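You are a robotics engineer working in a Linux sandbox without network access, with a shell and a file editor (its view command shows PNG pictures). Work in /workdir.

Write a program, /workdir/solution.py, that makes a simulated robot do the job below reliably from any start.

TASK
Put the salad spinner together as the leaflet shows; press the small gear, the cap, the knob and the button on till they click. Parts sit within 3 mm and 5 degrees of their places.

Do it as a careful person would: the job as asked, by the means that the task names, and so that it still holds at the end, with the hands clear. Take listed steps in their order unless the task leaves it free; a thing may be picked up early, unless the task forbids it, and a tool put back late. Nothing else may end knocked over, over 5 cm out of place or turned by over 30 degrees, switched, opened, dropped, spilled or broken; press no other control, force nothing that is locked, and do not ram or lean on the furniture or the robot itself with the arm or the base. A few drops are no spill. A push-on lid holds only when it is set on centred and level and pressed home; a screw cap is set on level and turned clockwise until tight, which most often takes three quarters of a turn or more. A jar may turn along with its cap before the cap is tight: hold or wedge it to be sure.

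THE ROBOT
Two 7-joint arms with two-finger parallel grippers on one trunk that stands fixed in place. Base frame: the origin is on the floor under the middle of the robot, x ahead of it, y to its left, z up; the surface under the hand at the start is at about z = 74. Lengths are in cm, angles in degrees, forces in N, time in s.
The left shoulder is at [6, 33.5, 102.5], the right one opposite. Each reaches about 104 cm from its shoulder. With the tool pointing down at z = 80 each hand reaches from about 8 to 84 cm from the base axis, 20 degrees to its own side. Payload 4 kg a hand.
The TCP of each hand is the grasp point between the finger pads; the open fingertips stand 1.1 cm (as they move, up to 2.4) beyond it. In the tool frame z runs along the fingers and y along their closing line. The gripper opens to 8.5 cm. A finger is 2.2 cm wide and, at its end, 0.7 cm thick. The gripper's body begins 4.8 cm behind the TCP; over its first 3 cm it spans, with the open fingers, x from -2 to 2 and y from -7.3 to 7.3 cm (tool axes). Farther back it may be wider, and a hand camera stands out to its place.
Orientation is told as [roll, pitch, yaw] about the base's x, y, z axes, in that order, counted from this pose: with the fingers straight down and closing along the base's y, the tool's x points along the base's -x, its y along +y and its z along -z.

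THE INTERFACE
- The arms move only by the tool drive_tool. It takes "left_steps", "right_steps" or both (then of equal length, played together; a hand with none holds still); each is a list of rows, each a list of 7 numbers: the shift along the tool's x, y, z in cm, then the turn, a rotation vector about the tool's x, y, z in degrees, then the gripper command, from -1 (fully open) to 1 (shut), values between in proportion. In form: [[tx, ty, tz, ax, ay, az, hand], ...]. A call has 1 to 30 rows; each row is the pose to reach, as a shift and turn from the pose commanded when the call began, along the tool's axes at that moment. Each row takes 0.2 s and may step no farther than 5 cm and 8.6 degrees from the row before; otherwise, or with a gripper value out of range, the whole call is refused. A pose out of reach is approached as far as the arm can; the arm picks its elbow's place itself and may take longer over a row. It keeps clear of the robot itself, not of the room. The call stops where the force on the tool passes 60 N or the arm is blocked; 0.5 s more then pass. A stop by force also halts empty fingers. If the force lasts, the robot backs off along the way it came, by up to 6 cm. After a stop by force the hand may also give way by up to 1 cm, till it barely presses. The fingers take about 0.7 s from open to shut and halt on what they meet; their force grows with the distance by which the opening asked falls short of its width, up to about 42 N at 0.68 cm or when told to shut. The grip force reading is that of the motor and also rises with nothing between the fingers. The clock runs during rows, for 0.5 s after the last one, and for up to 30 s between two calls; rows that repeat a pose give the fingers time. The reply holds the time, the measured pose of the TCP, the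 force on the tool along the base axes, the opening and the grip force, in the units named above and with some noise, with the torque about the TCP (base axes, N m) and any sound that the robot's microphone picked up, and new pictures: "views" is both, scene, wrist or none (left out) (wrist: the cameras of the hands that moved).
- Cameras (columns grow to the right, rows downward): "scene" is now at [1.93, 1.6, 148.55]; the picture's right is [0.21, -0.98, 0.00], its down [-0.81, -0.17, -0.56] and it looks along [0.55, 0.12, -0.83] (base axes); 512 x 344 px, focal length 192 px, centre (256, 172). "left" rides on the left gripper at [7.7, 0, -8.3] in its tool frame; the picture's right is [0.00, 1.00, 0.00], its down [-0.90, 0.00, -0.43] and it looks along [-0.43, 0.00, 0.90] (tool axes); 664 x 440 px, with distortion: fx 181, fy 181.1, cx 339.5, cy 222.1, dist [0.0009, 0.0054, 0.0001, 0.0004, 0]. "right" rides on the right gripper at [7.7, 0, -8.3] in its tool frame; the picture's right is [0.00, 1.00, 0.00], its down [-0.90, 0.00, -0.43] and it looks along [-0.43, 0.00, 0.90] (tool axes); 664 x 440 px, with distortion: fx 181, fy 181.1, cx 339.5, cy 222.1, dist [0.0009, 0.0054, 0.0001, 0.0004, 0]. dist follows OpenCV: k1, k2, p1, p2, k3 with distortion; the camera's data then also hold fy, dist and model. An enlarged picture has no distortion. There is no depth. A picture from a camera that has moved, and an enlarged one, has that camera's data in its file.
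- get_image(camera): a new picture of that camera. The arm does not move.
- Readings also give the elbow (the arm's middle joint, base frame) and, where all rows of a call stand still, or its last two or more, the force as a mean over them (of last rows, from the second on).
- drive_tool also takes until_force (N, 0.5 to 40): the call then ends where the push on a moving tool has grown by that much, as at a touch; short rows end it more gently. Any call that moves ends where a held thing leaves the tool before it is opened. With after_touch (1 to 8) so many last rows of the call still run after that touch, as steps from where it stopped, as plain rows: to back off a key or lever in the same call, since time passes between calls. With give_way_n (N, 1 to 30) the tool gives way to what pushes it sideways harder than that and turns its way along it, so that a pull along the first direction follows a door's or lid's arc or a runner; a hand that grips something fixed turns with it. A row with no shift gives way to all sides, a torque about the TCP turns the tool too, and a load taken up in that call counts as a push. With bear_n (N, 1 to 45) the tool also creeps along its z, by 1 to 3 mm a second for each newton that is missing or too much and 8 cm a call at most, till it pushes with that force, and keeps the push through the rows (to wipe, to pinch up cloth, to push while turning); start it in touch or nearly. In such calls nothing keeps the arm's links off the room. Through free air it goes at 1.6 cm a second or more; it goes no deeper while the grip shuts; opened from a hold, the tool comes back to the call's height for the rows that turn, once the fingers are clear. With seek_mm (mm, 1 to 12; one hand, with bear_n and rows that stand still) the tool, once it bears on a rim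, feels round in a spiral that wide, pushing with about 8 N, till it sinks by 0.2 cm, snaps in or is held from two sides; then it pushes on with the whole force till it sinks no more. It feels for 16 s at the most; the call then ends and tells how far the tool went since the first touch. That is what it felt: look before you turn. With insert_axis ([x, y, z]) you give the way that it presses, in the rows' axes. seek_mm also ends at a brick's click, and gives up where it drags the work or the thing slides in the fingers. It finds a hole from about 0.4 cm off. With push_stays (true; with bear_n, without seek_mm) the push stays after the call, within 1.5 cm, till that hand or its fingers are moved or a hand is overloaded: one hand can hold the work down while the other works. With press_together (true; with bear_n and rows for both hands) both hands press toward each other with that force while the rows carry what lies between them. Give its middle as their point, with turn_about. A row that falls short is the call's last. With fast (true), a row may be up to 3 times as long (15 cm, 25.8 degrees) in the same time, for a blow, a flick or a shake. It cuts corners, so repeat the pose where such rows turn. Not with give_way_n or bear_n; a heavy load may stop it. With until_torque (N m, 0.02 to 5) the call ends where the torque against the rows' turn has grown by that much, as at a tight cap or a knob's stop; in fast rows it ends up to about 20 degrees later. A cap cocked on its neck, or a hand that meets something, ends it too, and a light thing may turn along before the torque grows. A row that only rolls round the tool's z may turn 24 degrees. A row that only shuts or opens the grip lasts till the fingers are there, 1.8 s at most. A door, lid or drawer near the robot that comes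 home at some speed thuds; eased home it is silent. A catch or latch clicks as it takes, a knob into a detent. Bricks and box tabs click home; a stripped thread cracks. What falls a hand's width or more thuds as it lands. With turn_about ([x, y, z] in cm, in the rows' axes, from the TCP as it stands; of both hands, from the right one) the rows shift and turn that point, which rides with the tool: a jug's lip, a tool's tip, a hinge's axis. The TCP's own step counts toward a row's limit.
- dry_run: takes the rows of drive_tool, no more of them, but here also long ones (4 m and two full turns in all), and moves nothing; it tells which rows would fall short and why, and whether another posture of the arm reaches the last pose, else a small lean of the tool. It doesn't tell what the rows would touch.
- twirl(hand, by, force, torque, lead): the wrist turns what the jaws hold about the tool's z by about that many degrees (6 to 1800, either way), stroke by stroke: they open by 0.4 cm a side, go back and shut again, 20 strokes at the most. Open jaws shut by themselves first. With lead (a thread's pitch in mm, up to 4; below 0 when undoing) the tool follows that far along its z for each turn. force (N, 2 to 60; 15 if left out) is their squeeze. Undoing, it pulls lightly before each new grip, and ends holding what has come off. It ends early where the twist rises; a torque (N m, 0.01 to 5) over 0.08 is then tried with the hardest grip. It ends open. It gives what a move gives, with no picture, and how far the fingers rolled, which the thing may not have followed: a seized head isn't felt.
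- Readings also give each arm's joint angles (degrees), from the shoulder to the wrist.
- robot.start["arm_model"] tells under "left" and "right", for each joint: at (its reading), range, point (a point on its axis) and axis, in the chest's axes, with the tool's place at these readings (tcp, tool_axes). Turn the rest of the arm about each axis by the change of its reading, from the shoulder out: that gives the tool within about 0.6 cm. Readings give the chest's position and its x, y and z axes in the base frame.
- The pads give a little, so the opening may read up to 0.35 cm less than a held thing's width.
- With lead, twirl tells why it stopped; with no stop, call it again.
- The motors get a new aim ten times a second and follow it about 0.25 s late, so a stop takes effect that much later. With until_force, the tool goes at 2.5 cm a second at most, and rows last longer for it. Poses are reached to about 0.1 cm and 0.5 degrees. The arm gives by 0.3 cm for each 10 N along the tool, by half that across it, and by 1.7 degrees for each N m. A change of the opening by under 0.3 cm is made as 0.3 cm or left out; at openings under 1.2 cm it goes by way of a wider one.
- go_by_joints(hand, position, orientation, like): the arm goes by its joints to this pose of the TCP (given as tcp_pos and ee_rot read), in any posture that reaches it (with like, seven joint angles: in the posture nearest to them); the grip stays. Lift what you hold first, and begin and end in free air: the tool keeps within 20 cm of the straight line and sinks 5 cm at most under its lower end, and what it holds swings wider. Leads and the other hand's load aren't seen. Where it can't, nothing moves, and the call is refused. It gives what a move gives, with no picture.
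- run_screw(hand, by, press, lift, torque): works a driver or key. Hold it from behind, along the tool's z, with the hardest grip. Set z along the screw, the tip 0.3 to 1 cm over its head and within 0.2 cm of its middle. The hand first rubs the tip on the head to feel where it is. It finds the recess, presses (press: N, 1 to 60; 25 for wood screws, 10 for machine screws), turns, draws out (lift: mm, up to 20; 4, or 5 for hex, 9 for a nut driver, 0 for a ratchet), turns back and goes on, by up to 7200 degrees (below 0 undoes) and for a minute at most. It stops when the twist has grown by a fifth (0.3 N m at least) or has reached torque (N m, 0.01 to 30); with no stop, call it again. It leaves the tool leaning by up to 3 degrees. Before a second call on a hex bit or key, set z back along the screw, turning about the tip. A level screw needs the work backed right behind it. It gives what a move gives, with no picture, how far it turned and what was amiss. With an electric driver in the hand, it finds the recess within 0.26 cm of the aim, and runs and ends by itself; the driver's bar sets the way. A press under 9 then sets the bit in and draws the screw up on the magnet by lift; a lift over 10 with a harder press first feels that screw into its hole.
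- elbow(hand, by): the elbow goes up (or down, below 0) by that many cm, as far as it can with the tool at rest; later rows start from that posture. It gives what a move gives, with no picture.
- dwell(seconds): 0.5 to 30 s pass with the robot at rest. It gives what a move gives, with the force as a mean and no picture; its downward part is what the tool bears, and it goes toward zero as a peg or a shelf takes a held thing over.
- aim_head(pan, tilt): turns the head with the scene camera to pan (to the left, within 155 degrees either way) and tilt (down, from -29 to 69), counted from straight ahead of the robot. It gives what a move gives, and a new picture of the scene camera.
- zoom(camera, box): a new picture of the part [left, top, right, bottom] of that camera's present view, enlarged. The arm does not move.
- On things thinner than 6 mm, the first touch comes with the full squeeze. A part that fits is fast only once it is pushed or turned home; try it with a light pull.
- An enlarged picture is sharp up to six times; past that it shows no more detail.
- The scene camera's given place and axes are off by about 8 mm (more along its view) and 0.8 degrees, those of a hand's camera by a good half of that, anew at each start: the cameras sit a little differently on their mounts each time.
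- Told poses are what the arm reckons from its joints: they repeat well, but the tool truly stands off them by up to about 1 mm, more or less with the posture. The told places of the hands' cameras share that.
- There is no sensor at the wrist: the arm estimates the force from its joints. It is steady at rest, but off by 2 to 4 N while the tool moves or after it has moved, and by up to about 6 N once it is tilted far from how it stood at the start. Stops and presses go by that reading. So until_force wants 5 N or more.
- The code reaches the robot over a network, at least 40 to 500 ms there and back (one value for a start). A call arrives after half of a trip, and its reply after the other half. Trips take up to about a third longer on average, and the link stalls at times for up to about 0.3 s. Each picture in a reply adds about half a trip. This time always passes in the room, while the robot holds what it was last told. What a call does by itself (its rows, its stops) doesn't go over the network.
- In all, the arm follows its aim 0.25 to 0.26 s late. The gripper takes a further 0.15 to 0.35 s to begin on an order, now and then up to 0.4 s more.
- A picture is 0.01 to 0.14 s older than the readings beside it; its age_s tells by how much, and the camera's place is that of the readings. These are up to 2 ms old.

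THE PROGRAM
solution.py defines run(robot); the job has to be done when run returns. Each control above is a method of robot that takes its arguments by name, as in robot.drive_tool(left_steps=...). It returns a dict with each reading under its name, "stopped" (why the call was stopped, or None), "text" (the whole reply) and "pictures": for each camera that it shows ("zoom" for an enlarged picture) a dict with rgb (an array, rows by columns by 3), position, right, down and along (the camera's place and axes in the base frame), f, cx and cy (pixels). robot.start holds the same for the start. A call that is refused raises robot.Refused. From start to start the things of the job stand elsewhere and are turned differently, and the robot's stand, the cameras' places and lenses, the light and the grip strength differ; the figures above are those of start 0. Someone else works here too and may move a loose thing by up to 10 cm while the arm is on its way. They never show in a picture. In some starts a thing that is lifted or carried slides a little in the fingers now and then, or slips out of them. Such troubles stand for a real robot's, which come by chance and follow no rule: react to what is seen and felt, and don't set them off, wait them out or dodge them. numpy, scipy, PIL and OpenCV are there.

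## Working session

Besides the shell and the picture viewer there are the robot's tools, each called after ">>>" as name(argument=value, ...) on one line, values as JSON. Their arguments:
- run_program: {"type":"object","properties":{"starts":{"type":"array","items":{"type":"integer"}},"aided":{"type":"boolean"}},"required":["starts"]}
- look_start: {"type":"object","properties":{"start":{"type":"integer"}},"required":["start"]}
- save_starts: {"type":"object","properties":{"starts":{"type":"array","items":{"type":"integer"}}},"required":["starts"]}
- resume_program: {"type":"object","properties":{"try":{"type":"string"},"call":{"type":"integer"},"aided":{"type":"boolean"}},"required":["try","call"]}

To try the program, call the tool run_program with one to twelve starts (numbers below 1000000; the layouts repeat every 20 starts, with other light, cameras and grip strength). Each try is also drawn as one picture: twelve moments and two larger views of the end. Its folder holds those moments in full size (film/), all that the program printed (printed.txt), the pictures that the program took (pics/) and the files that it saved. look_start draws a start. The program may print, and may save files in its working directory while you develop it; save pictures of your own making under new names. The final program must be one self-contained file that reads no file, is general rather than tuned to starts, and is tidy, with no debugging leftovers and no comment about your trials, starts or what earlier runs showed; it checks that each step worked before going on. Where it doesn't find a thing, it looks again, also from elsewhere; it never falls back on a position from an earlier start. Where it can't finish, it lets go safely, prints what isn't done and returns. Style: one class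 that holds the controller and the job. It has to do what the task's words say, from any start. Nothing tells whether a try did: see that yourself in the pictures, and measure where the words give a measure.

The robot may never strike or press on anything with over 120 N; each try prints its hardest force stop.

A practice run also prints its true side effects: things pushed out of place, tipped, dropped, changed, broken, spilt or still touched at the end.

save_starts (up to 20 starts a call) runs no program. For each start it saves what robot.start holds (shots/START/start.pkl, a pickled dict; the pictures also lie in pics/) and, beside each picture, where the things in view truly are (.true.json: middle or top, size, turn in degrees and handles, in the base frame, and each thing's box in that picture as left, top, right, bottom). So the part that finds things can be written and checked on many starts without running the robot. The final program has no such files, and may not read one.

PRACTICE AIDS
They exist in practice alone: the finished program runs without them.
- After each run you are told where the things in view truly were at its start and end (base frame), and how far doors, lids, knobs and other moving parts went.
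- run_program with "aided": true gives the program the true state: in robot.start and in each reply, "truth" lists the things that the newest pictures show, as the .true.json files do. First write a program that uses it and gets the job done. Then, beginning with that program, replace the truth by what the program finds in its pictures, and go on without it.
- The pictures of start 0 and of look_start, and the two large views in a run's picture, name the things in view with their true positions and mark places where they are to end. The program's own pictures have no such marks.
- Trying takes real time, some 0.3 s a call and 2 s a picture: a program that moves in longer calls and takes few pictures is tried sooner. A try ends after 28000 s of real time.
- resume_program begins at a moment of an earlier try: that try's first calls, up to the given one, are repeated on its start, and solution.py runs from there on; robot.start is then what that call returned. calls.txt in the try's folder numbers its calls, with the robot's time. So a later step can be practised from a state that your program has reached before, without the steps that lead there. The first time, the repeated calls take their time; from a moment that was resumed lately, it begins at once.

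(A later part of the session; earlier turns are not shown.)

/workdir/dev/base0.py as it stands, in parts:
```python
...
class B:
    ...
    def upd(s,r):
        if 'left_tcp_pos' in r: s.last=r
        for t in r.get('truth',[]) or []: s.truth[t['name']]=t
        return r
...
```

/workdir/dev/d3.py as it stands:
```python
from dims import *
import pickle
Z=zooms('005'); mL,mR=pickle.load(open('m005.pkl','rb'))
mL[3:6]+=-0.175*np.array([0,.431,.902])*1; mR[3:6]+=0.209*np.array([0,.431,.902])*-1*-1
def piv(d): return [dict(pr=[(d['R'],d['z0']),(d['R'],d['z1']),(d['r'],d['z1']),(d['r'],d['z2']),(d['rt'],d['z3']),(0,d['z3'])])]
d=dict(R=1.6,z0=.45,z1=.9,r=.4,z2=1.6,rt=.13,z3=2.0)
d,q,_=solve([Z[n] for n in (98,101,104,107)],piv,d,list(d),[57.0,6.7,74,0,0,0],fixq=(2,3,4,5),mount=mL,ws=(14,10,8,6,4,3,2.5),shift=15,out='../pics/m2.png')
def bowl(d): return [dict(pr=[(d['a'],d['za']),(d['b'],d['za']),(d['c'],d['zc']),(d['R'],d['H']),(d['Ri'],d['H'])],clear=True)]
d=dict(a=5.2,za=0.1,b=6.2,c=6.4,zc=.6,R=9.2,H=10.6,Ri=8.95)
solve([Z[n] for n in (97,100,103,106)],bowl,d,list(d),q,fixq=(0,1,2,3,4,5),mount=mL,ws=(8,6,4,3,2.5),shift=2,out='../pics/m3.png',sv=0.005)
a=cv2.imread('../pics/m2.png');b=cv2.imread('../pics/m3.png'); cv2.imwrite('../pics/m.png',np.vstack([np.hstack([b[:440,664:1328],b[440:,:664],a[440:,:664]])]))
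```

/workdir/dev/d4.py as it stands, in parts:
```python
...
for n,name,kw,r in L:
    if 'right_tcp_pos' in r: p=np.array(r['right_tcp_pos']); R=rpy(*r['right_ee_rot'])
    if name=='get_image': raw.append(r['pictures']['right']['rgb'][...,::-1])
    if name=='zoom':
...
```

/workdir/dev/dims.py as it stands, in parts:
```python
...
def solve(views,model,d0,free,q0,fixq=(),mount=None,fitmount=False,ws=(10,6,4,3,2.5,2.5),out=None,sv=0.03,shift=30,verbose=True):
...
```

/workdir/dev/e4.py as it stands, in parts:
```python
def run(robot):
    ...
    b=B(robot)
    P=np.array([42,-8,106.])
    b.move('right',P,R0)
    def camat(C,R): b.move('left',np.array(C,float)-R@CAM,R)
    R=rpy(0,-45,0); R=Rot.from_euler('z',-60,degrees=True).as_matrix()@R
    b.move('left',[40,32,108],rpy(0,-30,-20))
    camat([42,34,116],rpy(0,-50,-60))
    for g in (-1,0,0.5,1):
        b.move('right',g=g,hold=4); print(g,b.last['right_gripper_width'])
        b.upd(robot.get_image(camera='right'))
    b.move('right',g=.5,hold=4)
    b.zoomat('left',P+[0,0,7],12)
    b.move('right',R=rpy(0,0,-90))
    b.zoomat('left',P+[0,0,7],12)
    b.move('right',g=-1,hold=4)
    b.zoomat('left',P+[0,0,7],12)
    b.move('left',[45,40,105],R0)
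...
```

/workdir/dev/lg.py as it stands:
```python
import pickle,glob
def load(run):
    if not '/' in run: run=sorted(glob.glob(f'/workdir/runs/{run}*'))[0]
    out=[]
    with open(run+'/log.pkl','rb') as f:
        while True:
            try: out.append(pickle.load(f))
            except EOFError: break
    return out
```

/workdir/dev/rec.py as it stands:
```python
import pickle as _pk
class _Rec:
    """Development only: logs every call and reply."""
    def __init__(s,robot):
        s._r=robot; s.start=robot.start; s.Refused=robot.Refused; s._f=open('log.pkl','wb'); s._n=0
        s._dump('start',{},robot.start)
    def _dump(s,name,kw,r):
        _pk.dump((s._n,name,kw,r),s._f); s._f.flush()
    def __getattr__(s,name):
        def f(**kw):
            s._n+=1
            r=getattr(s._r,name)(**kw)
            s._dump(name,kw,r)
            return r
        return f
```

View /workdir/pics/m.png

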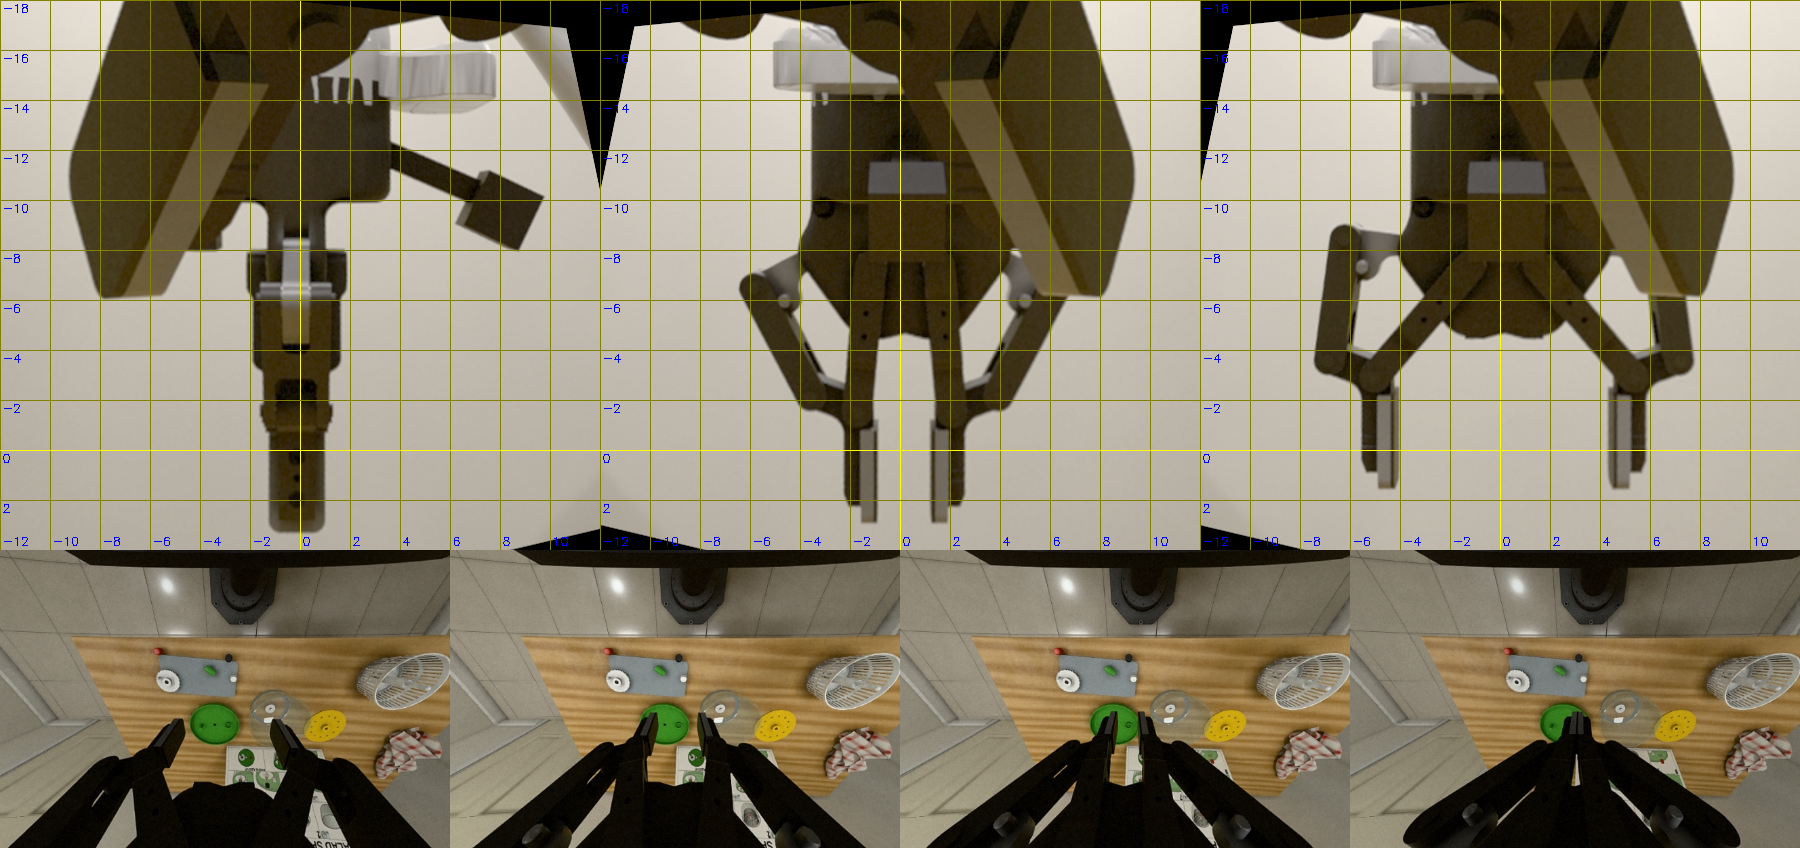

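```bash
mkdir -p /workdir/src; cd /workdir/src; cat > a_head.py <<'E'
"""Assemble the salad spinner: basket, cover, lid, two gears, cap, knob and button.

Every part is modelled as a few solids of revolution.  A part is first found by its colour or its
rings, then measured by fitting the model's edges to enlarged pictures of the hand cameras.
Lengths are in cm, forces in N.  A tool pose is [x, y, z, roll, pitch, yaw] with angles in degrees.
"""
from collections import namedtuple
from types import SimpleNamespace

import cv2
import numpy as np
from scipy.spatial.transform import Rotation

Frame = namedtuple("Frame", "R p")

# ---------------------------------------------------------------------------------------- robot
TABLE = 74.0
UP = np.array([0.0, 0.0, 1.0])
TOOL_DOWN = np.diag([-1.0, 1.0, -1.0])
SHOULDER = {"left": np.array([6.0, 33.5]), "right": np.array([6.0, -33.5])}
SIDE = {"left": 1.0, "right": -1.0}
FULL_OPENING = 8.5
PAD_HALF_WIDTH = 1.1
PAD_LENGTH = 3.8
CAMERA_IN_TOOL = np.array([7.7, 0.0, -8.3])
MAX_ZOOM = 6.0

E
cat > b_shapes.py <<'E'
# ---------------------------------------------------------------------------------------- parts
def lathe(*profile, at=0.0, clear=False):
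    """A solid of revolution about the vertical through (at, 0).

    The profile lists (radius, height) with the material on its left.  A corner given with a
    third entry shows no usable edge in pictures.  A clear solid hides nothing.
    """
    corners = np.array([c[:2] for c in profile], float)
    shown = np.array([len(c) == 2 and c[0] > 0 for c in profile])
    return SimpleNamespace(corners=corners, shown=shown, at=np.array([at, 0.0, 0.0]), clear=clear)


POST_X, SOCKET_X, PIN_X = 5.0, -5.5, 2.65
SHAPES = {
    "bowl": [
        lathe((1.8, 0.4, 0), (1.8, 0.85), (0.45, 0.85), (0.45, 1.9), (0.15, 2.2), (0, 2.2)),
        lathe((5.8, 0.0), (6.8, 0.0, 0), (6.8, 0.45), (9.19, 10.6), (8.89, 10.6), clear=True)],
    "basket": [
        lathe((0, 0), (6.0, 0), (7.78, 8.0), (7.46, 8.0), (5.8, 0.6, 0), (1.1, 0.6, 0), (1.1, 7.56),
              (0.5, 7.56), (0.5, 11.2), (0.3, 11.4), (0, 11.4))],
    "cover": [
        lathe((0.57, 0, 0), (7.9, 0, 0), (7.9, 0.25), (1.5, 0.25), (1.5, 1.4), (0.57, 1.4),
              (0.57, 0, 0))],
    "lid": [
        lathe((0.6, 0.8, 0), (8.8, 0.8, 0), (9.6, 0.8), (9.6, 2.3), (9.25, 2.3), (9.25, 1.1),
              (0.6, 1.1), (0.6, 0.8, 0)),
        lathe((0.6, 1.1), (0.6, 3.75), (0.45, 3.9), (0, 3.9), at=POST_X),
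        lathe((1.4, 1.1), (1.4, 1.8), (1.04, 1.8), (1.04, 1.1), (0, 1.1), at=SOCKET_X)],
    "large gear": [
        lathe((0.65, 0, 0), (3.8, 0, 0), (3.8, 0.8, 0), (1.35, 0.8), (1.35, 1.8), (0.65, 1.8),
              (0.65, 0, 0)),
        lathe((0.4, 0.8), (0.4, 2.15), (0.25, 2.3), (0, 2.3), at=PIN_X)],
    "small gear": [
        lathe((0, 1.3), (0.53, 1.3, 0), (0.53, 0), (1.15, 0, 0), (1.15, 0.8, 0), (0.9, 0.8),
              (0.9, 2.0), (0.82, 2.1), (0, 2.1))],
    "cap": [
        lathe((0, 1.0), (0.63, 1.0, 0), (0.63, 0), (1.1, 0), (1.1, 1.42), (1.02, 1.5), (0, 1.5))],
    "knob": [
        lathe((0, 1.5), (0.43, 1.5, 0), (0.43, 0), (1.05, 0), (1.05, 3.28), (0.93, 3.4), (0, 3.4))],
    "button": [
        lathe((0, 0), (1.0, 0), (1.0, 1.95), (0.9, 2.13), (0.75, 2.2, 0), (0, 2.2))],
}


E
cat > c_geom.py <<'E'
# ------------------------------------------------------------------------------------- geometry
def unit(v):
    return np.asarray(v, float) / np.linalg.norm(v)


def wrap(angle):
    return (angle + 180.0) % 360.0 - 180.0


def heading(degrees):
    return np.array([np.cos(np.radians(degrees)), np.sin(np.radians(degrees)), 0.0])


def azimuth(v):
    return np.degrees(np.arctan2(v[1], v[0]))


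def angle_between(a, b):
    return np.degrees(np.arccos(np.clip(np.dot(unit(a), unit(b)), -1.0, 1.0)))


def turn(rotvec):
    return cv2.Rodrigues(np.asarray(rotvec, float))[0]


def turn_z(degrees):
    return turn(UP * np.radians(degrees))


def turn_onto(a, b):
    """The smallest rotation that takes direction a to direction b."""
    axis = np.cross(a, b)
    if np.linalg.norm(axis) < 1e-9:
        axis = np.cross(a, [0.6, 0.8, 0.0])
    return turn(unit(axis) * np.radians(angle_between(a, b)))


def upright(x, y, z, yaw=0.0):
    return Frame(turn_z(yaw), np.array([x, y, z], float))


def compose(a, b):
    return Frame(a.R @ b.R, a.p + a.R @ b.p)


def inverse(a):
    return Frame(a.R.T, -a.R.T @ a.p)


def place(frame, points):
    return np.asarray(points, float) @ frame.R.T + frame.p


def local(frame, points):
    return (np.asarray(points, float) - frame.p) @ frame.R


def tilt_of(frame):
    return angle_between(frame.R[:, 2], UP)


def tool_frame(pose):
    R = Rotation.from_euler("xyz", pose[3:], degrees=True).as_matrix() @ TOOL_DOWN
    return Frame(R, np.array(pose[:3], float))


def tip_depth(opening):
    """How far the fingertips stand beyond the TCP."""
    return np.sqrt(5.71 ** 2 - (opening / 2 - 0.5) ** 2) - 3.21


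def hand_boxes(opening):
    """The hand as boxes [low corner, high corner] in the tool frame; the pads come first."""
    y, z = opening / 2, tip_depth(opening)
    layers = [(PAD_HALF_WIDTH, y, y + 0.72, z - PAD_LENGTH, z),
              (1.0, y, y + 1.35, z - 4.3, z - 0.6),
              (1.5, y, y + 3.3, z - 6.5, z - 4.2),
              (1.9, y, min(y + 5.5, 7.5), -9.5, z - 6.5)]
    boxes = []
    for half, inner, outer, back, front in layers:
        boxes += [[(-half, inner, back), (half, outer, front)],
                  [(-half, -outer, back), (half, -inner, front)]]
    boxes += [[(-2.0, -4.2, -10.0), (2.0, 4.2, -4.8)],
              [(-3.8, -3.8, -16.0), (3.8, 3.8, -10.0)],
              [(6.2, -1.4, -11.6), (9.8, 1.4, -8.2)],
              [(3.0, -4.8, -17.5), (8.0, 4.8, -13.7)],
              [(-4.7, -4.7, -35.0), (4.7, 4.7, -16.0)]]
    return np.array(boxes, float)


E
cat > d_fit.py <<'E'
# ------------------------------------------------------------------------- fitting model edges
def aimed(view, mount):
    """The view with its told place and axes corrected by the mount's error."""
    return SimpleNamespace(**{**vars(view), "eye": view.told_eye + view.told_axes.T @ mount[3:],
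                              "axes": turn(mount[:3]) @ view.told_axes})


def project(view, points):
    q = (np.asarray(points, float) - view.eye) @ view.axes.T
    return q[..., :2] / np.maximum(q[..., 2:], 1e-3) * view.f + view.centre


def ray(view, pixel):
    return unit(np.append((np.asarray(pixel) - view.centre) / view.f, 1.0) @ view.axes)


def in_picture(view, pixels, margin=4):
    size = np.array(view.image.shape[1::-1])
    return np.all((pixels > margin) & (pixels < size - 1 - margin), axis=-1)


def behind_solids(points, eye, shape):
    """Which points the shape hides from the eye, all in the shape's frame."""
    hidden = np.zeros(len(points), bool)
    dx, dy, dz = (eye - points).T[:, :, None]
    for solid in shape:
        if solid.clear:
            continue
        x, y, z = (points - solid.at).T[:, :, None]
        (r0, z0), (r1, z1) = solid.corners[:-1].T, solid.corners[1:].T
        with np.errstate(all="ignore"):
            t = (z0 - z) / dz
            r = np.hypot(x + t * dx, y + t * dy)
            hit = (z0 == z1) & (t > 0) & (t < 1) & ((r - r0) * (r - r1) < 0)
            slope = (r1 - r0) / (z1 - z0)
            radius, growth = r0 + slope * (z - z0), slope * dz
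            a, b = dx * dx + dy * dy - growth ** 2, x * dx + y * dy - radius * growth
            root = np.sqrt(b * b - a * (x * x + y * y - radius ** 2))
            for t in ((-b - root) / a, (-b + root) / a):
                hit |= (t > 0) & (t < 1) & ((z + t * dz - z0) * (z + t * dz - z1) < 0)
        hidden |= hit.any(axis=1)
    return hidden


def behind_hand(view, points, margin=0.04):
    """Which points the camera's own gripper hides."""
    if view.tool is None:
        return np.zeros(len(points), bool)
    boxes = hand_boxes(view.opening)[:-3]
    eye = local(view.tool, view.eye)
    way = (local(view.tool, points) - eye)[:, None, :]
    with np.errstate(all="ignore"):
        low, high = (boxes[:, 0] - margin - eye) / way, (boxes[:, 1] + margin - eye) / way
    enter, leave = np.minimum(low, high).max(axis=2), np.maximum(low, high).min(axis=2)
    return np.any((enter < leave) & (leave > 0) & (enter < 1), axis=1)


def model_edges(shape, eye, spacing):
    """Points and tangents along the rings and outlines that the shape shows to the eye."""
    points, tangents, normals = [], [], []

    def add(solid, radius, height, angle, tangent, normal):
        c, s = np.cos(angle), np.sin(angle)
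        points.append(np.column_stack([radius * c, radius * s, height + 0 * c]) + solid.at)
        tangents.append(np.column_stack([tangent[0] * c - tangent[1] * s,
                                         tangent[0] * s + tangent[1] * c, tangent[2] + 0 * c]))
        normals.append(np.column_stack([normal[0] * c, normal[0] * s, normal[1] + 0 * c]))

    for solid in shape:
        steps = np.diff(solid.corners, axis=0)
        lengths = np.linalg.norm(steps, axis=1)
        outward = steps[:, ::-1] * [1, -1] / lengths[:, None]
        for i in np.flatnonzero(solid.shown):
            radius, height = solid.corners[i]
            count = int(np.clip(2 * np.pi * radius / spacing, 14, 140))
            normal = (outward[i - 1] if i else [0, 1]) + outward[min(i, len(steps) - 1)]
            add(solid, radius, height, (np.arange(count) + 0.5) * 2 * np.pi / count, (0, 1, 0),
                unit(normal))
        e = eye - solid.at
        for i in np.flatnonzero(solid.shown[1:] & (outward[:, 0] > 0.2)):
            cosine = ((outward[i] @ solid.corners[i] - outward[i, 1] * e[2])
                      / (outward[i, 0] * np.hypot(e[0], e[1]) + 1e-9))
            count = int(min(lengths[i] * np.hypot(e[0], e[1]) / np.linalg.norm(e) / spacing, 40))
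            if abs(cosine) < 1 and count:
                line = solid.corners[i] + np.outer((np.arange(count) + 0.5) / count, steps[i])
                for sign in (-1, 1):
                    angle = np.full(count, np.arctan2(e[1], e[0]) + sign * np.arccos(cosine))
                    add(solid, *line.T, angle, (steps[i, 0], 0, steps[i, 1]), outward[i])
    points, tangents, normals = np.vstack(points), np.vstack(tangents), np.vstack(normals)
    seen = ~behind_solids(points + 0.012 * normals, eye, shape)
    return points[seen], tangents[seen]


def expected_edges(view, shape, frame, others=()):
    """Where the shape's edges should show: points in its frame, pixels and normals."""
    eye = local(frame, view.eye)
    points, tangents = model_edges(shape, eye, 7 * np.linalg.norm(eye) / view.f)
    world = place(frame, points)
    pixels = project(view, world)
    along = project(view, world + 0.01 * tangents @ frame.R.T) - pixels
    normals = along[:, ::-1] * [1, -1] / (np.linalg.norm(along, axis=1)[:, None] + 1e-12)
    seen = in_picture(view, pixels) & ~behind_hand(view, world)
    for other, where in others:
        seen &= ~behind_solids(local(where, world), local(where, view.eye), other)
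    return points[seen], pixels[seen], normals[seen]


def nearest_edges(view, pixels, normals, window):
    """Offset along each normal to the likeliest edge in the picture, and its weight."""
    if not len(pixels):
        return np.zeros(0), np.zeros(0)
    steps = np.arange(-int(window) - 2, int(window) + 3)
    across = normals[:, ::-1] * [-1, 1]
    profile = 0.0
    for side in (-2, 0, 2):
        line = (pixels + side * across)[:, None, :] + steps[:, None] * normals[:, None, :]
        profile = profile + cv2.remap(view.image, line.astype(np.float32), None, cv2.INTER_LINEAR,
                                      borderMode=cv2.BORDER_REPLICATE) / 3
    slope = np.linalg.norm(profile[:, 2:] - profile[:, :-2], axis=2) / 2
    a, b, c = slope[:, :-2], slope[:, 1:-1], slope[:, 2:]
    peak = (b > a) & (b >= c)
    offsets = steps[2:-2] + np.where(peak, 0.5 * (a - c) / np.minimum(a - 2 * b + c, -1e-6), 0)
    weights = np.where(peak, b ** 3 / (b ** 3 + view.faint ** 3), 0)
    best = np.argmax(weights * np.exp(-0.5 * (offsets / (0.6 * window)) ** 2), axis=1)
    rows = np.arange(len(best))
    return offsets[rows, best], weights[rows, best]


def edge_maps(view):
    """How much each pixel looks like an edge, for eight directions of the edge's normal."""
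    if not view.maps:
        gx, gy = (cv2.Sobel(view.image, cv2.CV_32F, *order) / 8 for order in ((1, 0), (0, 1)))
        for k in range(8):
            c, s = float(np.cos(k * np.pi / 8)), float(np.sin(k * np.pi / 8))
            power, cross = ((gx * c + gy * s) ** 2).sum(axis=2), ((gy * c - gx * s) ** 2).sum(axis=2)
            edge = cv2.GaussianBlur(power / (power + 4 * cross + 3 * view.faint ** 2), (0, 0), 1.3)
            view.maps.append(edge - cv2.GaussianBlur(edge, (0, 0), 5))
    return view.maps


def best_shift(view, pixels, normals, reach):
    """The shift in the picture that lays the expected edges best on real ones, and its score."""
    maps = [np.pad(m, reach) for m in edge_maps(view)]
    directions = np.round(np.arctan2(normals[:, 1], normals[:, 0]) * 8 / np.pi).astype(int) % 8
    size = 2 * reach + 1
    total = np.zeros((size, size), np.float32)
    for (u, v), k in zip(np.round(pixels).astype(int), directions):
        total += maps[k][v:v + size, u:u + size]
    v, u = np.unravel_index(np.argmax(total), total.shape)
    return np.array([u - reach, v - reach], float), float(total[v, u])


def fit_shape(views, shape, guess, spread, search=0.0, others=(), mount=None, windows=(6, 4, 3, 2)):
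    """Fit the shape's frame to the edges in the views.

    spread gives how far the guess may be off: along x, y, z in cm, in tilt and in spin in degrees.
    search (cm) first slides the model over each picture.  With mount, the camera's mounting error
    is fitted too.  Each view may be off by the small error of the arm's own reckoning.
    The result's support is the share of the expected edges that the worst view confirms.
    """
    pivot = np.array([0.0, 0.0, np.mean([s.corners[:, 1].mean() for s in shape])])
    start = place(guess, pivot)
    mount_spread = [1e-7] * 6 if mount is None else [0.012] * 3 + [0.6] * 3
    prior = np.concatenate([spread[:3], np.radians([spread[3], spread[3], spread[4]]), mount_spread,
                            [0.03 if len(views) > 1 else 1e-5] * (3 * len(views))])
    state = np.zeros(len(prior))

    def unpack():
        R = guess.R @ turn([state[3], state[4], 0]) @ turn([0, 0, state[5]])
        cameras = [aimed(v, v.mount if mount is None else mount + state[6:12]) for v in views]
        for k, camera in enumerate(cameras):
            camera.eye = camera.eye + state[12 + 3 * k:15 + 3 * k]
        return Frame(R, start + state[:3] - R @ pivot), cameras

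    for window in ([0] if search else []) + list(windows):
        frame, cameras = unpack()
        matches = []
        for camera in cameras:
            points, pixels, normals = expected_edges(camera, shape, frame, others)
            if window:
                offsets, weights = nearest_edges(camera, pixels, normals, window)
                found = pixels + offsets[:, None] * normals
            else:
                reach = int(search * camera.f / np.linalg.norm(start - camera.eye)) + 1
                found = pixels + best_shift(camera, pixels, normals, reach)[0]
                weights = np.ones(len(pixels))
            matches.append((points, found, normals, weights * 60 / max(len(points), 60)))
        for _ in range(3):
            frame, cameras = unpack()
            normal_matrix, gradient = np.diag(prior ** -2.0), state / prior ** 2
            for k, (camera, (points, found, normals, weights)) in enumerate(zip(cameras, matches)):
                world = place(frame, points)
                q = (world - camera.eye) @ camera.axes.T
                error = ((project(camera, world) - found) * normals).sum(axis=1)
                g = np.column_stack([normals, -(normals * q[:, :2]).sum(axis=1) / q[:, 2]])
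                g *= camera.f / q[:, 2:]
                G = g @ camera.axes
                J = np.zeros((len(points), len(state)))
                J[:, :3], J[:, 12 + 3 * k:15 + 3 * k] = G, -G
                moment = np.cross(world - start - state[:3], G)
                J[:, 3:6] = moment @ np.column_stack([guess.R[:, :2], frame.R[:, 2]])
                J[:, 6:9], J[:, 9:12] = np.cross(q, g), -G @ camera.told_axes.T
                w = weights / (1 + (3 * error / (window or 60)) ** 2) / (1 if window else 25)
                normal_matrix += J.T @ (J * w[:, None])
                gradient += J.T @ (w * error)
            state -= np.linalg.solve(normal_matrix, gradient)
    frame, cameras = unpack()
    confirmed, counts = [], []
    for camera in cameras:
        _, pixels, normals = expected_edges(camera, shape, frame, others)
        offsets, weights = nearest_edges(camera, pixels, normals, 2.5)
        confirmed.append(float((weights * np.exp(-0.5 * (offsets / 0.9) ** 2)).sum()))
        counts.append(len(pixels))
    return SimpleNamespace(frame=frame, mount=None if mount is None else mount + state[6:12],
                           support=min(c / max(n, 12) for c, n in zip(confirmed, counts)),
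                           confirmed=sum(confirmed), expected=sum(counts), cameras=cameras,
                           strain=float(np.abs(state[12:]).max()))


E
cat > m_motion.py <<'E'
class SpinnerJob:
    """The controller of both arms and the assembly job."""

    def __init__(self, robot):
        self.robot = robot
        self.reading = robot.start
        self.yaw = {hand: robot.start[hand + "_ee_rot"][2] for hand in SIDE}
        self.grip = {hand: -1.0 for hand in SIDE}
        self.mount = {name: np.zeros(6) for name in ("left", "right", "scene")}
        self.lens = {}
        for name, picture in robot.start["pictures"].items():
            tool = self.tool(name) if name in SIDE else Frame(np.eye(3), np.zeros(3))
            axes = np.array([picture["right"], picture["down"], picture["along"]], float)
            self.lens[name] = SimpleNamespace(
                eye=local(tool, picture["position"]), axes=axes @ tool.R, f=picture["f"],
                centre=np.array([picture["cx"], picture["cy"]]), size=picture["rgb"].shape[1::-1])

    # ------------------------------------------------------------------------------- readings
    def pose(self, hand):
        return np.array([*self.reading[hand + "_tcp_pos"], *self.reading[hand + "_ee_rot"][:2],
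                         self.yaw[hand]], float)

    def tool(self, hand):
        return tool_frame(self.pose(hand))

    def opening(self, hand):
        return float(self.reading[hand + "_gripper_width"])

    def force(self, hand):
        return np.array(self.reading[hand + "_force"], float)

    def note(self, reply):
        """Keep a reply's readings, with the yaws counted on through whole turns."""
        self.reading = reply
        for hand in SIDE:
            self.yaw[hand] += wrap(reply[hand + "_ee_rot"][2] - self.yaw[hand])
        return reply

    # --------------------------------------------------------------------------------- motion
    def pose_of(self, hand, frame):
        """The tool frame as a pose, with its yaw in the turn that the wrist can reach there."""
        roll, pitch, yaw = Rotation.from_matrix(frame.R @ TOOL_DOWN).as_euler("xyz", degrees=True)
        middle = azimuth(frame.p[:2] - SHOULDER[hand]) + SIDE[hand] * 145
        return np.array([*frame.p, roll, pitch, middle + wrap(yaw - middle)])

    def rows(self, hand, poses):
        here = self.tool(hand)
        steps = []
        for pose in poses:
            there = compose(inverse(here), tool_frame(pose))
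            rotvec = Rotation.from_matrix(there.R).as_rotvec(degrees=True)
            steps.append([*map(float, there.p), *map(float, rotvec), self.grip[hand]])
        return steps

    def drive(self, hand, rows, **options):
        return self.note(self.robot.drive_tool(**{hand + "_steps": rows}, **options))

    def move(self, hand, *waypoints, step=4.0, **options):
        """Go through the poses along straight lines; tell whether the last one was reached."""
        path, last = [], self.pose(hand)
        for goal in map(np.asarray, waypoints):
            change = goal - last
            count = max(np.linalg.norm(change[:3]) / step, np.abs(change[3:]).sum() / 7.5)
            path += list(np.linspace(last, goal, int(count) + 2)[1:]) + [goal]
            last = goal
        path.pop()
        while path:
            turned = np.abs(np.array(path)[:, 3:] - self.pose(hand)[3:]).sum(axis=1)
            count = min([30, len(path), *np.flatnonzero(turned > 160)[:1]])
            reply = self.drive(hand, self.rows(hand, path[:count]), **options)
            miss = np.abs(self.pose(hand) - path[count - 1])
            if reply["stopped"] or np.linalg.norm(miss[:3]) > 0.5 or miss[3:].sum() > 2.5:
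                return False
            path = path[count:]
        return True

    def settle(self, hand, pose, tolerance=0.025):
        """Take out what is left between the tool and the pose, in free air."""
        for _ in range(4):
            miss = np.abs(self.pose(hand) - pose)
            if miss[:3].max() < tolerance and miss[3:].max() < 0.35:
                break
            self.move(hand, pose)

    def set_opening(self, hand, width):
        self.grip[hand] = float(np.clip(1 - 2 * width / FULL_OPENING, -1, 1))
        self.drive(hand, [[0.0] * 6 + [self.grip[hand]]] * 3)

    # -------------------------------------------------------------------------------- cameras
    def look(self, camera, centre, radius):
        """An enlarged picture of the ball about the centre, as far as the camera sees it."""
        lens = self.lens[camera]
        tool = self.tool(camera) if camera in SIDE else None
        middle = (np.asarray(centre) if tool is None else local(tool, centre)) - lens.eye
        ball = (middle + radius * np.vstack([np.eye(3), -np.eye(3)]) @ lens.axes) @ lens.axes.T
        pixels = ball[:, :2] / np.maximum(ball[:, 2:], 1.0) * lens.f + lens.centre
        size = np.array(lens.size, float)
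        low, high = (np.clip(bound, 0, size) for bound in (pixels.min(axis=0), pixels.max(axis=0)))
        half = size / 2 * max(*((high - low) / size), 1 / MAX_ZOOM)
        mid = np.clip((low + high) / 2, half, size - half)
        box = [int(round(v)) for v in (*(mid - half), *(mid + half))]
        picture = self.robot.zoom(camera=camera, box=box)["pictures"]["zoom"]
        return make_view(picture, self.mount[camera], tool, tool and self.opening(camera))

E
cat >> d_fit.py <<'E'
def make_view(picture, mount, tool, opening):
    """A picture made ready for measuring, with its camera and the gripper that it may show."""
    u, _, vt = np.linalg.svd(np.array([picture["right"], picture["down"], picture["along"]], float))
    rgb = picture["rgb"].astype(np.float32)
    image = cv2.GaussianBlur(255 * (rgb / 255) ** 0.75, (0, 0), 0.9)
    grain = float(np.median(np.linalg.norm(image[:, 2:] - image[:, :-2], axis=2))) / 2
    view = SimpleNamespace(rgb=rgb, image=image, faint=0.8 + 1.5 * grain, maps=[], f=picture["f"],
                           centre=np.array([picture["cx"], picture["cy"]]) - 0.5, mount=mount,
                           told_eye=np.array(picture["position"], float), told_axes=u @ vt,
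                           tool=tool, opening=opening)
    return aimed(view, mount)


E
cd ../dev; cat > off.py <<'E'
# offline helpers
import glob,sys,pickle
src=''.join(open(f).read() for f in sorted(glob.glob('/workdir/src/[a-l]_*.py')))
exec(compile(src,'core','exec'))
from lg import load
def views_of(run,mounts=None):
    V={}; last=None
    for n,name,kw,r in (load(run) if isinstance(run,str) else run):
        if 'left_tcp_pos' in r: last=r
        if name=='zoom':
            h=kw['camera']; tool=op=None
            if h!='scene': tool=tool_frame(np.array([*last[h+'_tcp_pos'],*last[h+'_ee_rot']])); op=last[h+'_gripper_width']
            V[n]=make_view(r['pictures']['zoom'],(mounts or {}).get(h,np.zeros(6)),tool,op); V[n].hand=h; V[n].truth={t['name']:t for t in r.get('truth',[])}
    return V
def overlay(cam,shape,frame,others=(),im=None,gamma=1):
    if im is None: im=(255*(cam.rgb[...,::-1]/255)**gamma).astype(np.uint8).copy()
    _,px,n=expected_edges(cam,shape,frame,others); o,w=nearest_edges(cam,px,n,2.5)
    for (u,v),a,b in zip(px,o,w): cv2.circle(im,(int(round(u)),int(round(v))),1,(255,0,255) if abs(a)<1.2 and b>.4 else (255,255,0),-1)
    return im
def sheet(ims,path='/workdir/pics/m.png',cols=3,sc=1,labels=None,flip=True):
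    ims=[cv2.resize(i[::-1,::-1] if flip else i,(int(664*sc),int(440*sc)),interpolation=cv2.INTER_AREA) for i in ims]
    for i,l in zip(ims,labels or []): cv2.putText(i,str(l),(3,13),0,.45,(0,0,0),3); cv2.putText(i,str(l),(3,13),0,.45,(0,255,255),1)
    while len(ims)%cols: ims.append(0*ims[0])
    cv2.imwrite(path,np.vstack([np.hstack(ims[i:i+cols]) for i in range(0,len(ims),cols)]))
def show(f): 
    return f"p={f.frame.p.round(3)} tilt={tilt_of(f.frame):.2f} az={azimuth(f.frame.R[:,2]):.0f} yaw={azimuth(f.frame.R[:,0]):.1f} sup={f.support:.2f} {f.confirmed:.0f}/{f.expected} strain={f.strain:.3f}"+('' if f.mount is None else f" mount {np.degrees(f.mount[:3]).round(2)} {f.mount[3:].round(3)}")
E
cat > t1.py <<'E'
from off import *
import time
V=views_of('005'); t=time.time()
fr=fit_shape([V[n] for n in (23,26,29,32,35)],SHAPES['lid'],upright(64.3,-14,74,-90),(2,2,.001,.01,5),search=1.5,mount=np.zeros(6)); print(show(fr),time.time()-t)
fl=fit_shape([V[n] for n in (63,66,69,72,75,78)],SHAPES['cover'],upright(65.5,30,74),(2,2,.001,.01,.01),search=1.5,mount=np.zeros(6)); print(show(fl))
V=views_of('005',dict(left=fl.mount,right=fr.mount))
print(show(fit_shape([V[n] for n in (3,5,7,17,19,21)],SHAPES['large gear'],upright(46.5,-28.5,74.7,-119),(1,1,1,5,5),search=.5)))
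print(show(fit_shape([V[n] for n in (81,84,87,90,93)],SHAPES['basket'],upright(45.2,40.2,74),(1,1,1,5,.01),search=.5)))
print(show(fit_shape([V[n] for n in (97,100,103,106,98,101)],SHAPES['bowl'],upright(57,6.7,74),(1,1,1,5,.01),search=.5)))
print(show(fit_shape([V[n] for n in (56,58,60)],SHAPES['button'],upright(37.3,-29.6,74),(1,1,1,5,.01),search=.5)))
print(show(fit_shape([V[n] for n in (38,40,42)],SHAPES['small gear'],upright(45.3,-6.9,74.7),(1,1,1,5,.01),search=.5)))
pickle.dump((np.r_[fl.mount,0],np.r_[fr.mount,0]),open('m005.pkl','wb'))
E
python3 t1.py; sed -i 's/; mL\[3:6\].*$//; $d' d3.py; python3 d3.py
```

```text
p=[ 64.161 -14.101  74.   ] tilt=0.00 az=60 yaw=-89.5 sup=0.78 2053/2455 strain=0.050 mount [0.23 0.37 0.34] [ 0.317  0.243 -0.226] 0.5817883014678955
p=[65.542 30.05  74.   ] tilt=0.00 az=-118 yaw=-0.0 sup=0.95 1078/1125 strain=0.022 mount [-0.03 -0.36  0.39] [-0.199  0.192 -0.132]
p=[ 46.42  -28.676  74.7  ] tilt=0.08 az=179 yaw=-118.8 sup=0.84 743/848 strain=0.045
p=[45.23  40.231 74.002] tilt=0.17 az=-135 yaw=-0.0 sup=0.87 1408/1577 strain=0.029
p=[57.083  6.707 73.945] tilt=0.04 az=-169 yaw=-0.0 sup=0.63 1612/2217 strain=0.027
p=[ 37.211 -29.77   73.954] tilt=0.55 az=103 yaw=0.0 sup=0.51 266/513 strain=0.063
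p=[45.237 -7.065 74.709] tilt=1.20 az=45 yaw=-0.0 sup=0.40 203/474 strain=0.043
{'R': 1.795, 'z0': 0.912, 'z1': 0.912, 'r': 0.452, 'z2': 1.967, 'rt': 0.15, 'z3': 2.277}
 pose [56.938  6.695 74.   ] [0. 0. 0.]  inl [0.95, 0.93, 0.93, 0.82]
 nuis [0.013 0.014 0.025] [0.022 0.023 0.038]
{'a': 5.805, 'za': -0.012, 'b': 5.805, 'c': 6.805, 'zc': 0.441, 'R': 9.214, 'H': 10.595, 'Ri': 8.909}
 pose [56.938  6.695 74.   ] [0. 0. 0.]  inl [0.86, 0.77, 0.73, 0.73]
 nuis [0.004 0.006 0.003] [0.007 0.013 0.004]core:74: RuntimeWarning: invalid value encountered in divide
```

```bash
cd /workdir/src; python3 - <<'E'
s=open('b_shapes.py').read()
s=s.replace("lathe((1.8, 0.4, 0), (1.8, 0.85), (0.45, 0.85), (0.45, 1.9), (0.15, 2.2), (0, 2.2))","lathe((1.8, 0.4, 0), (1.8, 0.9), (0.45, 0.9), (0.45, 1.98), (0.15, 2.28), (0, 2.28))").replace("(9.19, 10.6), (8.89, 10.6)","(9.2, 10.6), (8.9, 10.6)")
open('b_shapes.py','w').write(s)
s=open('d_fit.py').read()
s=s.replace("(outward[i - 1] if i else [0, 1]) +","(outward[i - 1] if i else [0, 0.5]) +")
open('d_fit.py','w').write(s)
E
cd ../dev; cat > build.sh <<'E'
#!/bin/bash
# build.sh [extra dev files] -> solution.py
cd /workdir; cat src/[a-y]_*.py > solution.py
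if [ $# -eq 0 ]; then cat src/z_*.py >> solution.py; else for f in "$@"; do echo >> solution.py; cat dev/$f >> solution.py; done; fi
python3 -m py_compile solution.py
E
chmod +x build.sh
cat > x0.py <<'E'
def show(f): 
    return f"p={f.frame.p.round(3)} tilt={tilt_of(f.frame):.2f} az={azimuth(f.frame.R[:,2]):.0f} yaw={azimuth(f.frame.R[:,0]):.1f} sup={f.support:.2f} {f.confirmed:.0f}/{f.expected} strain={f.strain:.3f}"+('' if f.mount is None else f" mount {np.degrees(f.mount[:3]).round(2)} {f.mount[3:].round(3)}")
class X(SpinnerJob):
    def __init__(s,robot):
        super().__init__(robot); s.T={t['name']:t for t in robot.start['truth']}
    def tr(s,*names):
        r=s.robot.get_image(camera='scene')
        for t in r['truth']: s.T[t['name']]=t
        for n in names: t=s.T[n]; print('  TRUE',n,t['centre'],t['yaw'],t['tilt'],t['foot_top_z'])
    def st(s,h,tag):
        r=s.reading; ex=[l for l in r['text'].split('\n') if not l.startswith(('left','right','t:','chest','head'))]
        print(s.robot._n,tag,s.pose(h).round(2),'F',r[h+'_force'],'w',s.opening(h),r[h+'_grip_force'],[e[:90] for e in ex])
    def eye(s,h,P,off,yaw=0,pitch=0):
        R=tool_frame(np.array([0,0,0,0,pitch,yaw])).R
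        ok=s.move(h,[*(np.array(P)+turn_z(yaw)@np.array(off,float)-R@CAMERA_IN_TOOL),0,pitch,yaw])
        if not ok: s.st(h,'SHORT')
    def cal(s,h,name,g,rad):
        V=[]
        for yaw,off in ((0,(-12,0,26)),(0,(-8,-8*SIDE[h],26)),(90*SIDE[h],(-7,3*SIDE[h],26)),(180*SIDE[h],(-3,0,26))):
            s.eye(h,g.p,off,yaw); V.append(s.look(h,g.p,rad))
        f=fit_shape(V,SHAPES[name],g,(2,2,.001,.01,5),search=1.5,mount=np.zeros(6)); print(name,show(f)); s.mount[h]=f.mount
        return f.frame
    def meas(s,h,name,g,rad,offs,dz=0,yaw=0,spread=(1,1,.05,1,5),others=()):
        V=[]; P=place(g,[0,0,dz])
        for off in offs:
            s.eye(h,P,off,yaw); V.append(s.look(h,P,rad))
        f=fit_shape(V,SHAPES[name],g,spread,search=.6,others=others); print(name,show(f)); return f.frame
    def pick(s,h,P,w,yaw,lift=4):
        g=np.array([P[0],P[1],P[2]+tip_depth(w),0,0,yaw]); u=np.array([0,0,1,0,0,0.])
        s.move(h,g+6*u); s.set_opening(h,w+1.6); s.move(h,g+1*u); s.settle(h,g+1*u); s.move(h,g,step=.3,until_force=8); s.st(h,'down')
        s.set_opening(h,0); s.st(h,'shut'); t=s.tool(h); s.move(h,g+lift*u,step=1.5); s.st(h,'lifted'); return t
    def inhand(s,h,name,held,rad,dz=0):
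        t=s.tool(h); g=compose(t,held); f=fit_shape([s.look(h,place(g,[0,0,dz]),rad)],SHAPES[name],g,(.3,.3,.3,3,3),search=.3)
        print(s.robot._n,'inhand',name,show(f),'moved',(f.frame.p-g.p).round(3)); return compose(inverse(t),f.frame)
    def lower(s,h,held,target,above,force=6):
        g=s.pose_of(h,compose(target,inverse(held))); u=np.array([0,0,1,0,0,0.])
        s.move(h,g+above*u,step=2); s.settle(h,g+above*u); s.st(h,'hover'); s.move(h,g-.5*u,step=.2,until_force=force); s.st(h,'down'); print('   left',s.pose(h)[2]-g[2])
        return g
    def release(s,h,w,up=8):
        s.set_opening(h,w); s.move(h,s.pose(h)+[0,0,up,0,0,0],step=2)
E
cat > x1.py <<'E'
def run(robot):
    s=X(_Rec(robot)); c=lambda n:s.T[n]['centre'][:2]; u=np.array([0,0,1,0,0,0.])
    cover=s.cal('left','cover',upright(*c('basket cover'),74),8.5)
    s.move('left',[45,35,100,0,0,0])
    lid=s.cal('right','lid',upright(*c('spinner lid'),74,s.T['spinner lid']['yaw']),10.3)
    s.move('right',[45,-30,100,0,0,0])
    bowl=s.meas('left','bowl',upright(*c('spinner bowl'),74),11,[(-6,6,24),(-12,0,24)],dz=5)
    # shift the bowl by its rim
    t=s.pick('left',bowl.p+[0,8.85,8.6],.3,0,lift=1)
    s.look('left',bowl.p+[0,0,5],11)
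    s.move('left',s.pose('left')+[-8,3,0,0,0,0],step=1); s.move('left',s.pose('left')-1.5*u,step=.2,until_force=6); s.st('left','bowl down'); s.release('left',2.5,10)
    s.tr('spinner bowl')
    bowl=s.meas('left','bowl',upright(*c('spinner bowl'),74),11,[(-6,6,24),(-12,0,24)],dz=5)
    bowl=s.meas('left','bowl',bowl,3,[(-6,0,26),(-12,6,26)],dz=1)
    basket=s.meas('left','basket',upright(*c('spinner basket'),74),9,[(-4,0,22),(-12,-5,22)],dz=7)
    t=s.pick('left',basket.p+[0,0,8.4],1.0,0,lift=12.5); held=compose(inverse(t),basket)
    held=s.inhand('left','basket',held,8.5,8)
    s.move('left',[*bowl.p[:2],s.pose('left')[2],0,0,0],step=2.5)
    s.lower('left',held,upright(*bowl.p[:2],74.9),2); s.inhand('left','basket',held,8.5,8); s.release('left',3)
    s.tr('spinner bowl','spinner basket')
    basket=s.meas('left','basket',upright(*bowl.p[:2],74.9),9,[(-4,0,22),(-12,5,22)],dz=7,spread=(1,1,1,3,.01))
    cover=s.meas('left','cover',cover,8.5,[(-8,0,26)])
    t=s.pick('left',cover.p+[0,0,.42],3.0,0,lift=14); held=compose(inverse(t),cover)
    held=s.inhand('left','cover',held,8.5)
    s.move('left',[*bowl.p[:2],s.pose('left')[2],0,0,0],step=2.5)
    s.lower('left',held,Frame(np.eye(3),place(basket,[0,0,8])),4); s.inhand('left','cover',held,8.5); s.release('left',4.5)
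    s.tr('spinner bowl','spinner basket','basket cover')
    s.meas('left','cover',Frame(np.eye(3),place(basket,[0,0,8])),9,[(-4,0,22),(-12,5,22)],spread=(1,1,1,3,.01))
    s.move('left',[40,38,100,0,0,0])
    cover=s.meas('right','cover',Frame(np.eye(3),place(basket,[0,0,8])),9,[(-6,0,22),(-12,-5,22)],spread=(1,1,1,3,.01))
    lid=s.meas('right','lid',lid,10.3,[(-8,0,26)])
    t=s.pick('right',place(lid,[POST_X,0,1.35]),1.2,azimuth(lid.R[:,0])+90,lift=13.5); held=compose(inverse(t),lid)
    held=s.inhand('right','lid',held,10.3,1)
    tgt=upright(*cover.p[:2],83.8,-70); g=s.pose_of('right',compose(tgt,inverse(held))); g[2]=s.pose('right')[2]; s.move('right',g,step=2.5)
    s.lower('right',held,tgt,3.2); s.inhand('right','lid',held,10.3,1); s.release('right',3)
    s.tr('spinner bowl','spinner basket','basket cover','spinner lid')
    s.meas('right','lid',tgt,10.3,[(-6,0,20),(-12,-5,20)],spread=(1,1,1,3,3))
    s.look('right',tgt.p+[0,0,1.5],2)
    s.move('right',[45,-25,100,0,0,0]); s.tr('small gear','large gear','gear cap','crank knob','brake button')
E
./build.sh rec.py x0.py x1.py
```

```text
(no output)
```

>>> run_program(starts=[0], aided=true)

```text
start 0: the program ran to its end; ended at 229 s after 142 calls; force stops 0; side effects: none; picture: runs/007_start0/film.png
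truly, at the start (base frame, cm): spinner bowl middle [56.9, 6.9, 79.3], turned -91.0 degrees; spinner basket middle [45.2, 40.2, 79.7], turned 58.0 degrees; basket cover middle [65.5, 30.0, 74.7], turned 0.0 degrees; spinner lid middle [64.3, -14.0, 75.9], turned -90.0 degrees; large gear middle [46.5, -28.5, 75.8], turned -119.0 degrees; small gear middle [45.3, -6.9, 75.7], turned 121.0 degrees; gear cap middle [39.1, -8.4, 75.1], turned -161.0 degrees; crank knob middle [42.9, -14.3, 75.7], turned -33.0 degrees; brake button middle [37.3, -29.6, 75.1], turned 107.0 degrees; prep board middle [45.4, -18.3, 74.3], turned -95.0 degrees; spinner leaflet middle [86.4, 11.2, 87.3], turned -92.0 degrees
truly, at the end (base frame, cm): spinner bowl middle [49.3, 11.0, 79.3], turned -88.0 degrees; spinner basket middle [49.3, 11.0, 80.7], turned 58.0 degrees; basket cover middle [49.3, 11.1, 83.8], turned -4.0 degrees; spinner lid middle [49.3, 11.1, 85.8], turned -71.0 degrees; large gear middle [46.5, -28.5, 75.8], turned -119.0 degrees; small gear middle [45.3, -6.9, 75.7], turned 121.0 degrees; gear cap middle [39.1, -8.4, 75.1], turned -161.0 degrees; crank knob middle [42.9, -14.3, 75.7], turned -33.0 degrees; brake button middle [37.3, -29.6, 75.1], turned 107.0 degrees; prep board middle [45.4, -18.3, 74.3], turned -95.0 degrees
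 w 2.83 41.7 []
90 lifted [65.56 30.04 90.88 -0.1   0.1  -0.3 ] F [0.0, -0.9, -0.5] w 2.83 42.1 []
91 inhand cover p=[65.631 30.125 87.957] tilt=0.46 az=12 yaw=4.3 sup=0.85 114/134 strain=0.000 moved [ 0.039  0.072 -0.123]
97 hover [49.27 10.97 89.88 -0.1   0.   -4.6 ] F [1.1, -1.2, 0.4] w 2.83 41.7 []
98 down [49.2  11.03 85.84  0.1  -0.5  -4.7 ] F [0.2, -0.9, 1.3] w 2.83 42.0 ['stopped in row 23 (left hand): the force on the tool changed by as much as was asked; the ']
   left -0.026313963516841454
99 inhand cover p=[49.34  11.113 82.979] tilt=0.11 az=-72 yaw=-0.1 sup=0.86 115/133 strain=0.000 moved [ 0.032 -0.004  0.06 ]
  TRUE spinner bowl [49.3, 11.0, 79.3] -88.0 0 [74.0, 84.6]
  TRUE spinner basket [49.3, 11.0, 80.7] 58.0 0 [75.0, 86.4]
  TRUE basket cover [49.3, 11.1, 83.8] -4.0 0 [83.1, 84.5]
cover p=[49.281 11.119 82.973] tilt=0.16 az=-106 yaw=-0.0 sup=0.85 321/362 strain=0.010
cover p=[49.115 10.985 83.124] tilt=0.14 az=-128 yaw=-0.0 sup=0.91 345/374 strain=0.005
lid p=[ 64.118 -14.031  74.013] tilt=0.07 az=-115 yaw=-89.5 sup=0.84 408/489 strain=0.000
121 down [ 64.22 -19.04  77.82  -0.3    0.     0.4 ] F [-0.5, -0.2, 1.6] w 2.8 0.1 []
122 shut [ 64.2  -19.03  77.8   -0.3    0.     0.5 ] F [-0.8, 0.2, 1.7] w 1.19 41.7 []
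123 lifted [ 64.09 -19.07  91.37   0.     0.1    0.5 ] F [0.3, 2.0, -3.0] w 1.19 41.9 []
124 inhand lid p=[ 64.049 -14.14   87.616] tilt=0.34 az=-48 yaw=-89.5 sup=0.74 235/319 strain=0.000 moved [ 0.048 -0.088  0.006]
130 hover [50.77  6.32 90.79 -0.2  -0.2  20.1 ] F [1.7, 1.9, -0.8] w 1.19 41.7 []
131 down [50.88  6.33 87.65 -0.2  -0.2  19.6 ] F [0.8, 2.9, 0.0] w 1.19 41.7 ['stopped in row 19 (right hand): the force on the tool changed by as much as was asked; the']
   left 0.07351773947722506
132 inhand lid p=[49.166 11.011 83.844] tilt=0.01 az=-163 yaw=-70.3 sup=0.85 267/314 strain=0.000 moved [-0.084  0.042 -0.035]
  TRUE spinner bowl [49.3, 11.0, 79.3] -88.0 0 [74.0, 84.6]
  TRUE spinner basket [49.3, 11.0, 80.7] 58.0 0 [75.0, 86.4]
  TRUE basket cover [49.3, 11.1, 83.8] -4.0 0 [83.1, 84.5]
  TRUE spinner lid [49.3, 11.1, 85.8] -71.0 0 [83.8, 87.7]
lid p=[49.138 10.997 83.848] tilt=0.08 az=178 yaw=-70.4 sup=0.82 696/839 strain=0.008
  TRUE small gear [45.3, -6.9, 75.7] 121.0 0 [74.7, 76.8]
  TRUE large gear [46.5, -28.5, 75.8] -119.0 0 [74.7, 77.0]
  TRUE gear cap [39.1, -8.4, 75.1] -161.0 26 [73.8, 76.4]
  TRUE crank knob [42.9, -14.3, 75.7] -33.0 90 [74.7, 76.8]
  TRUE brake button [37.3, -29.6, 75.1] 107.0 0 [74.0, 76.2]
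```

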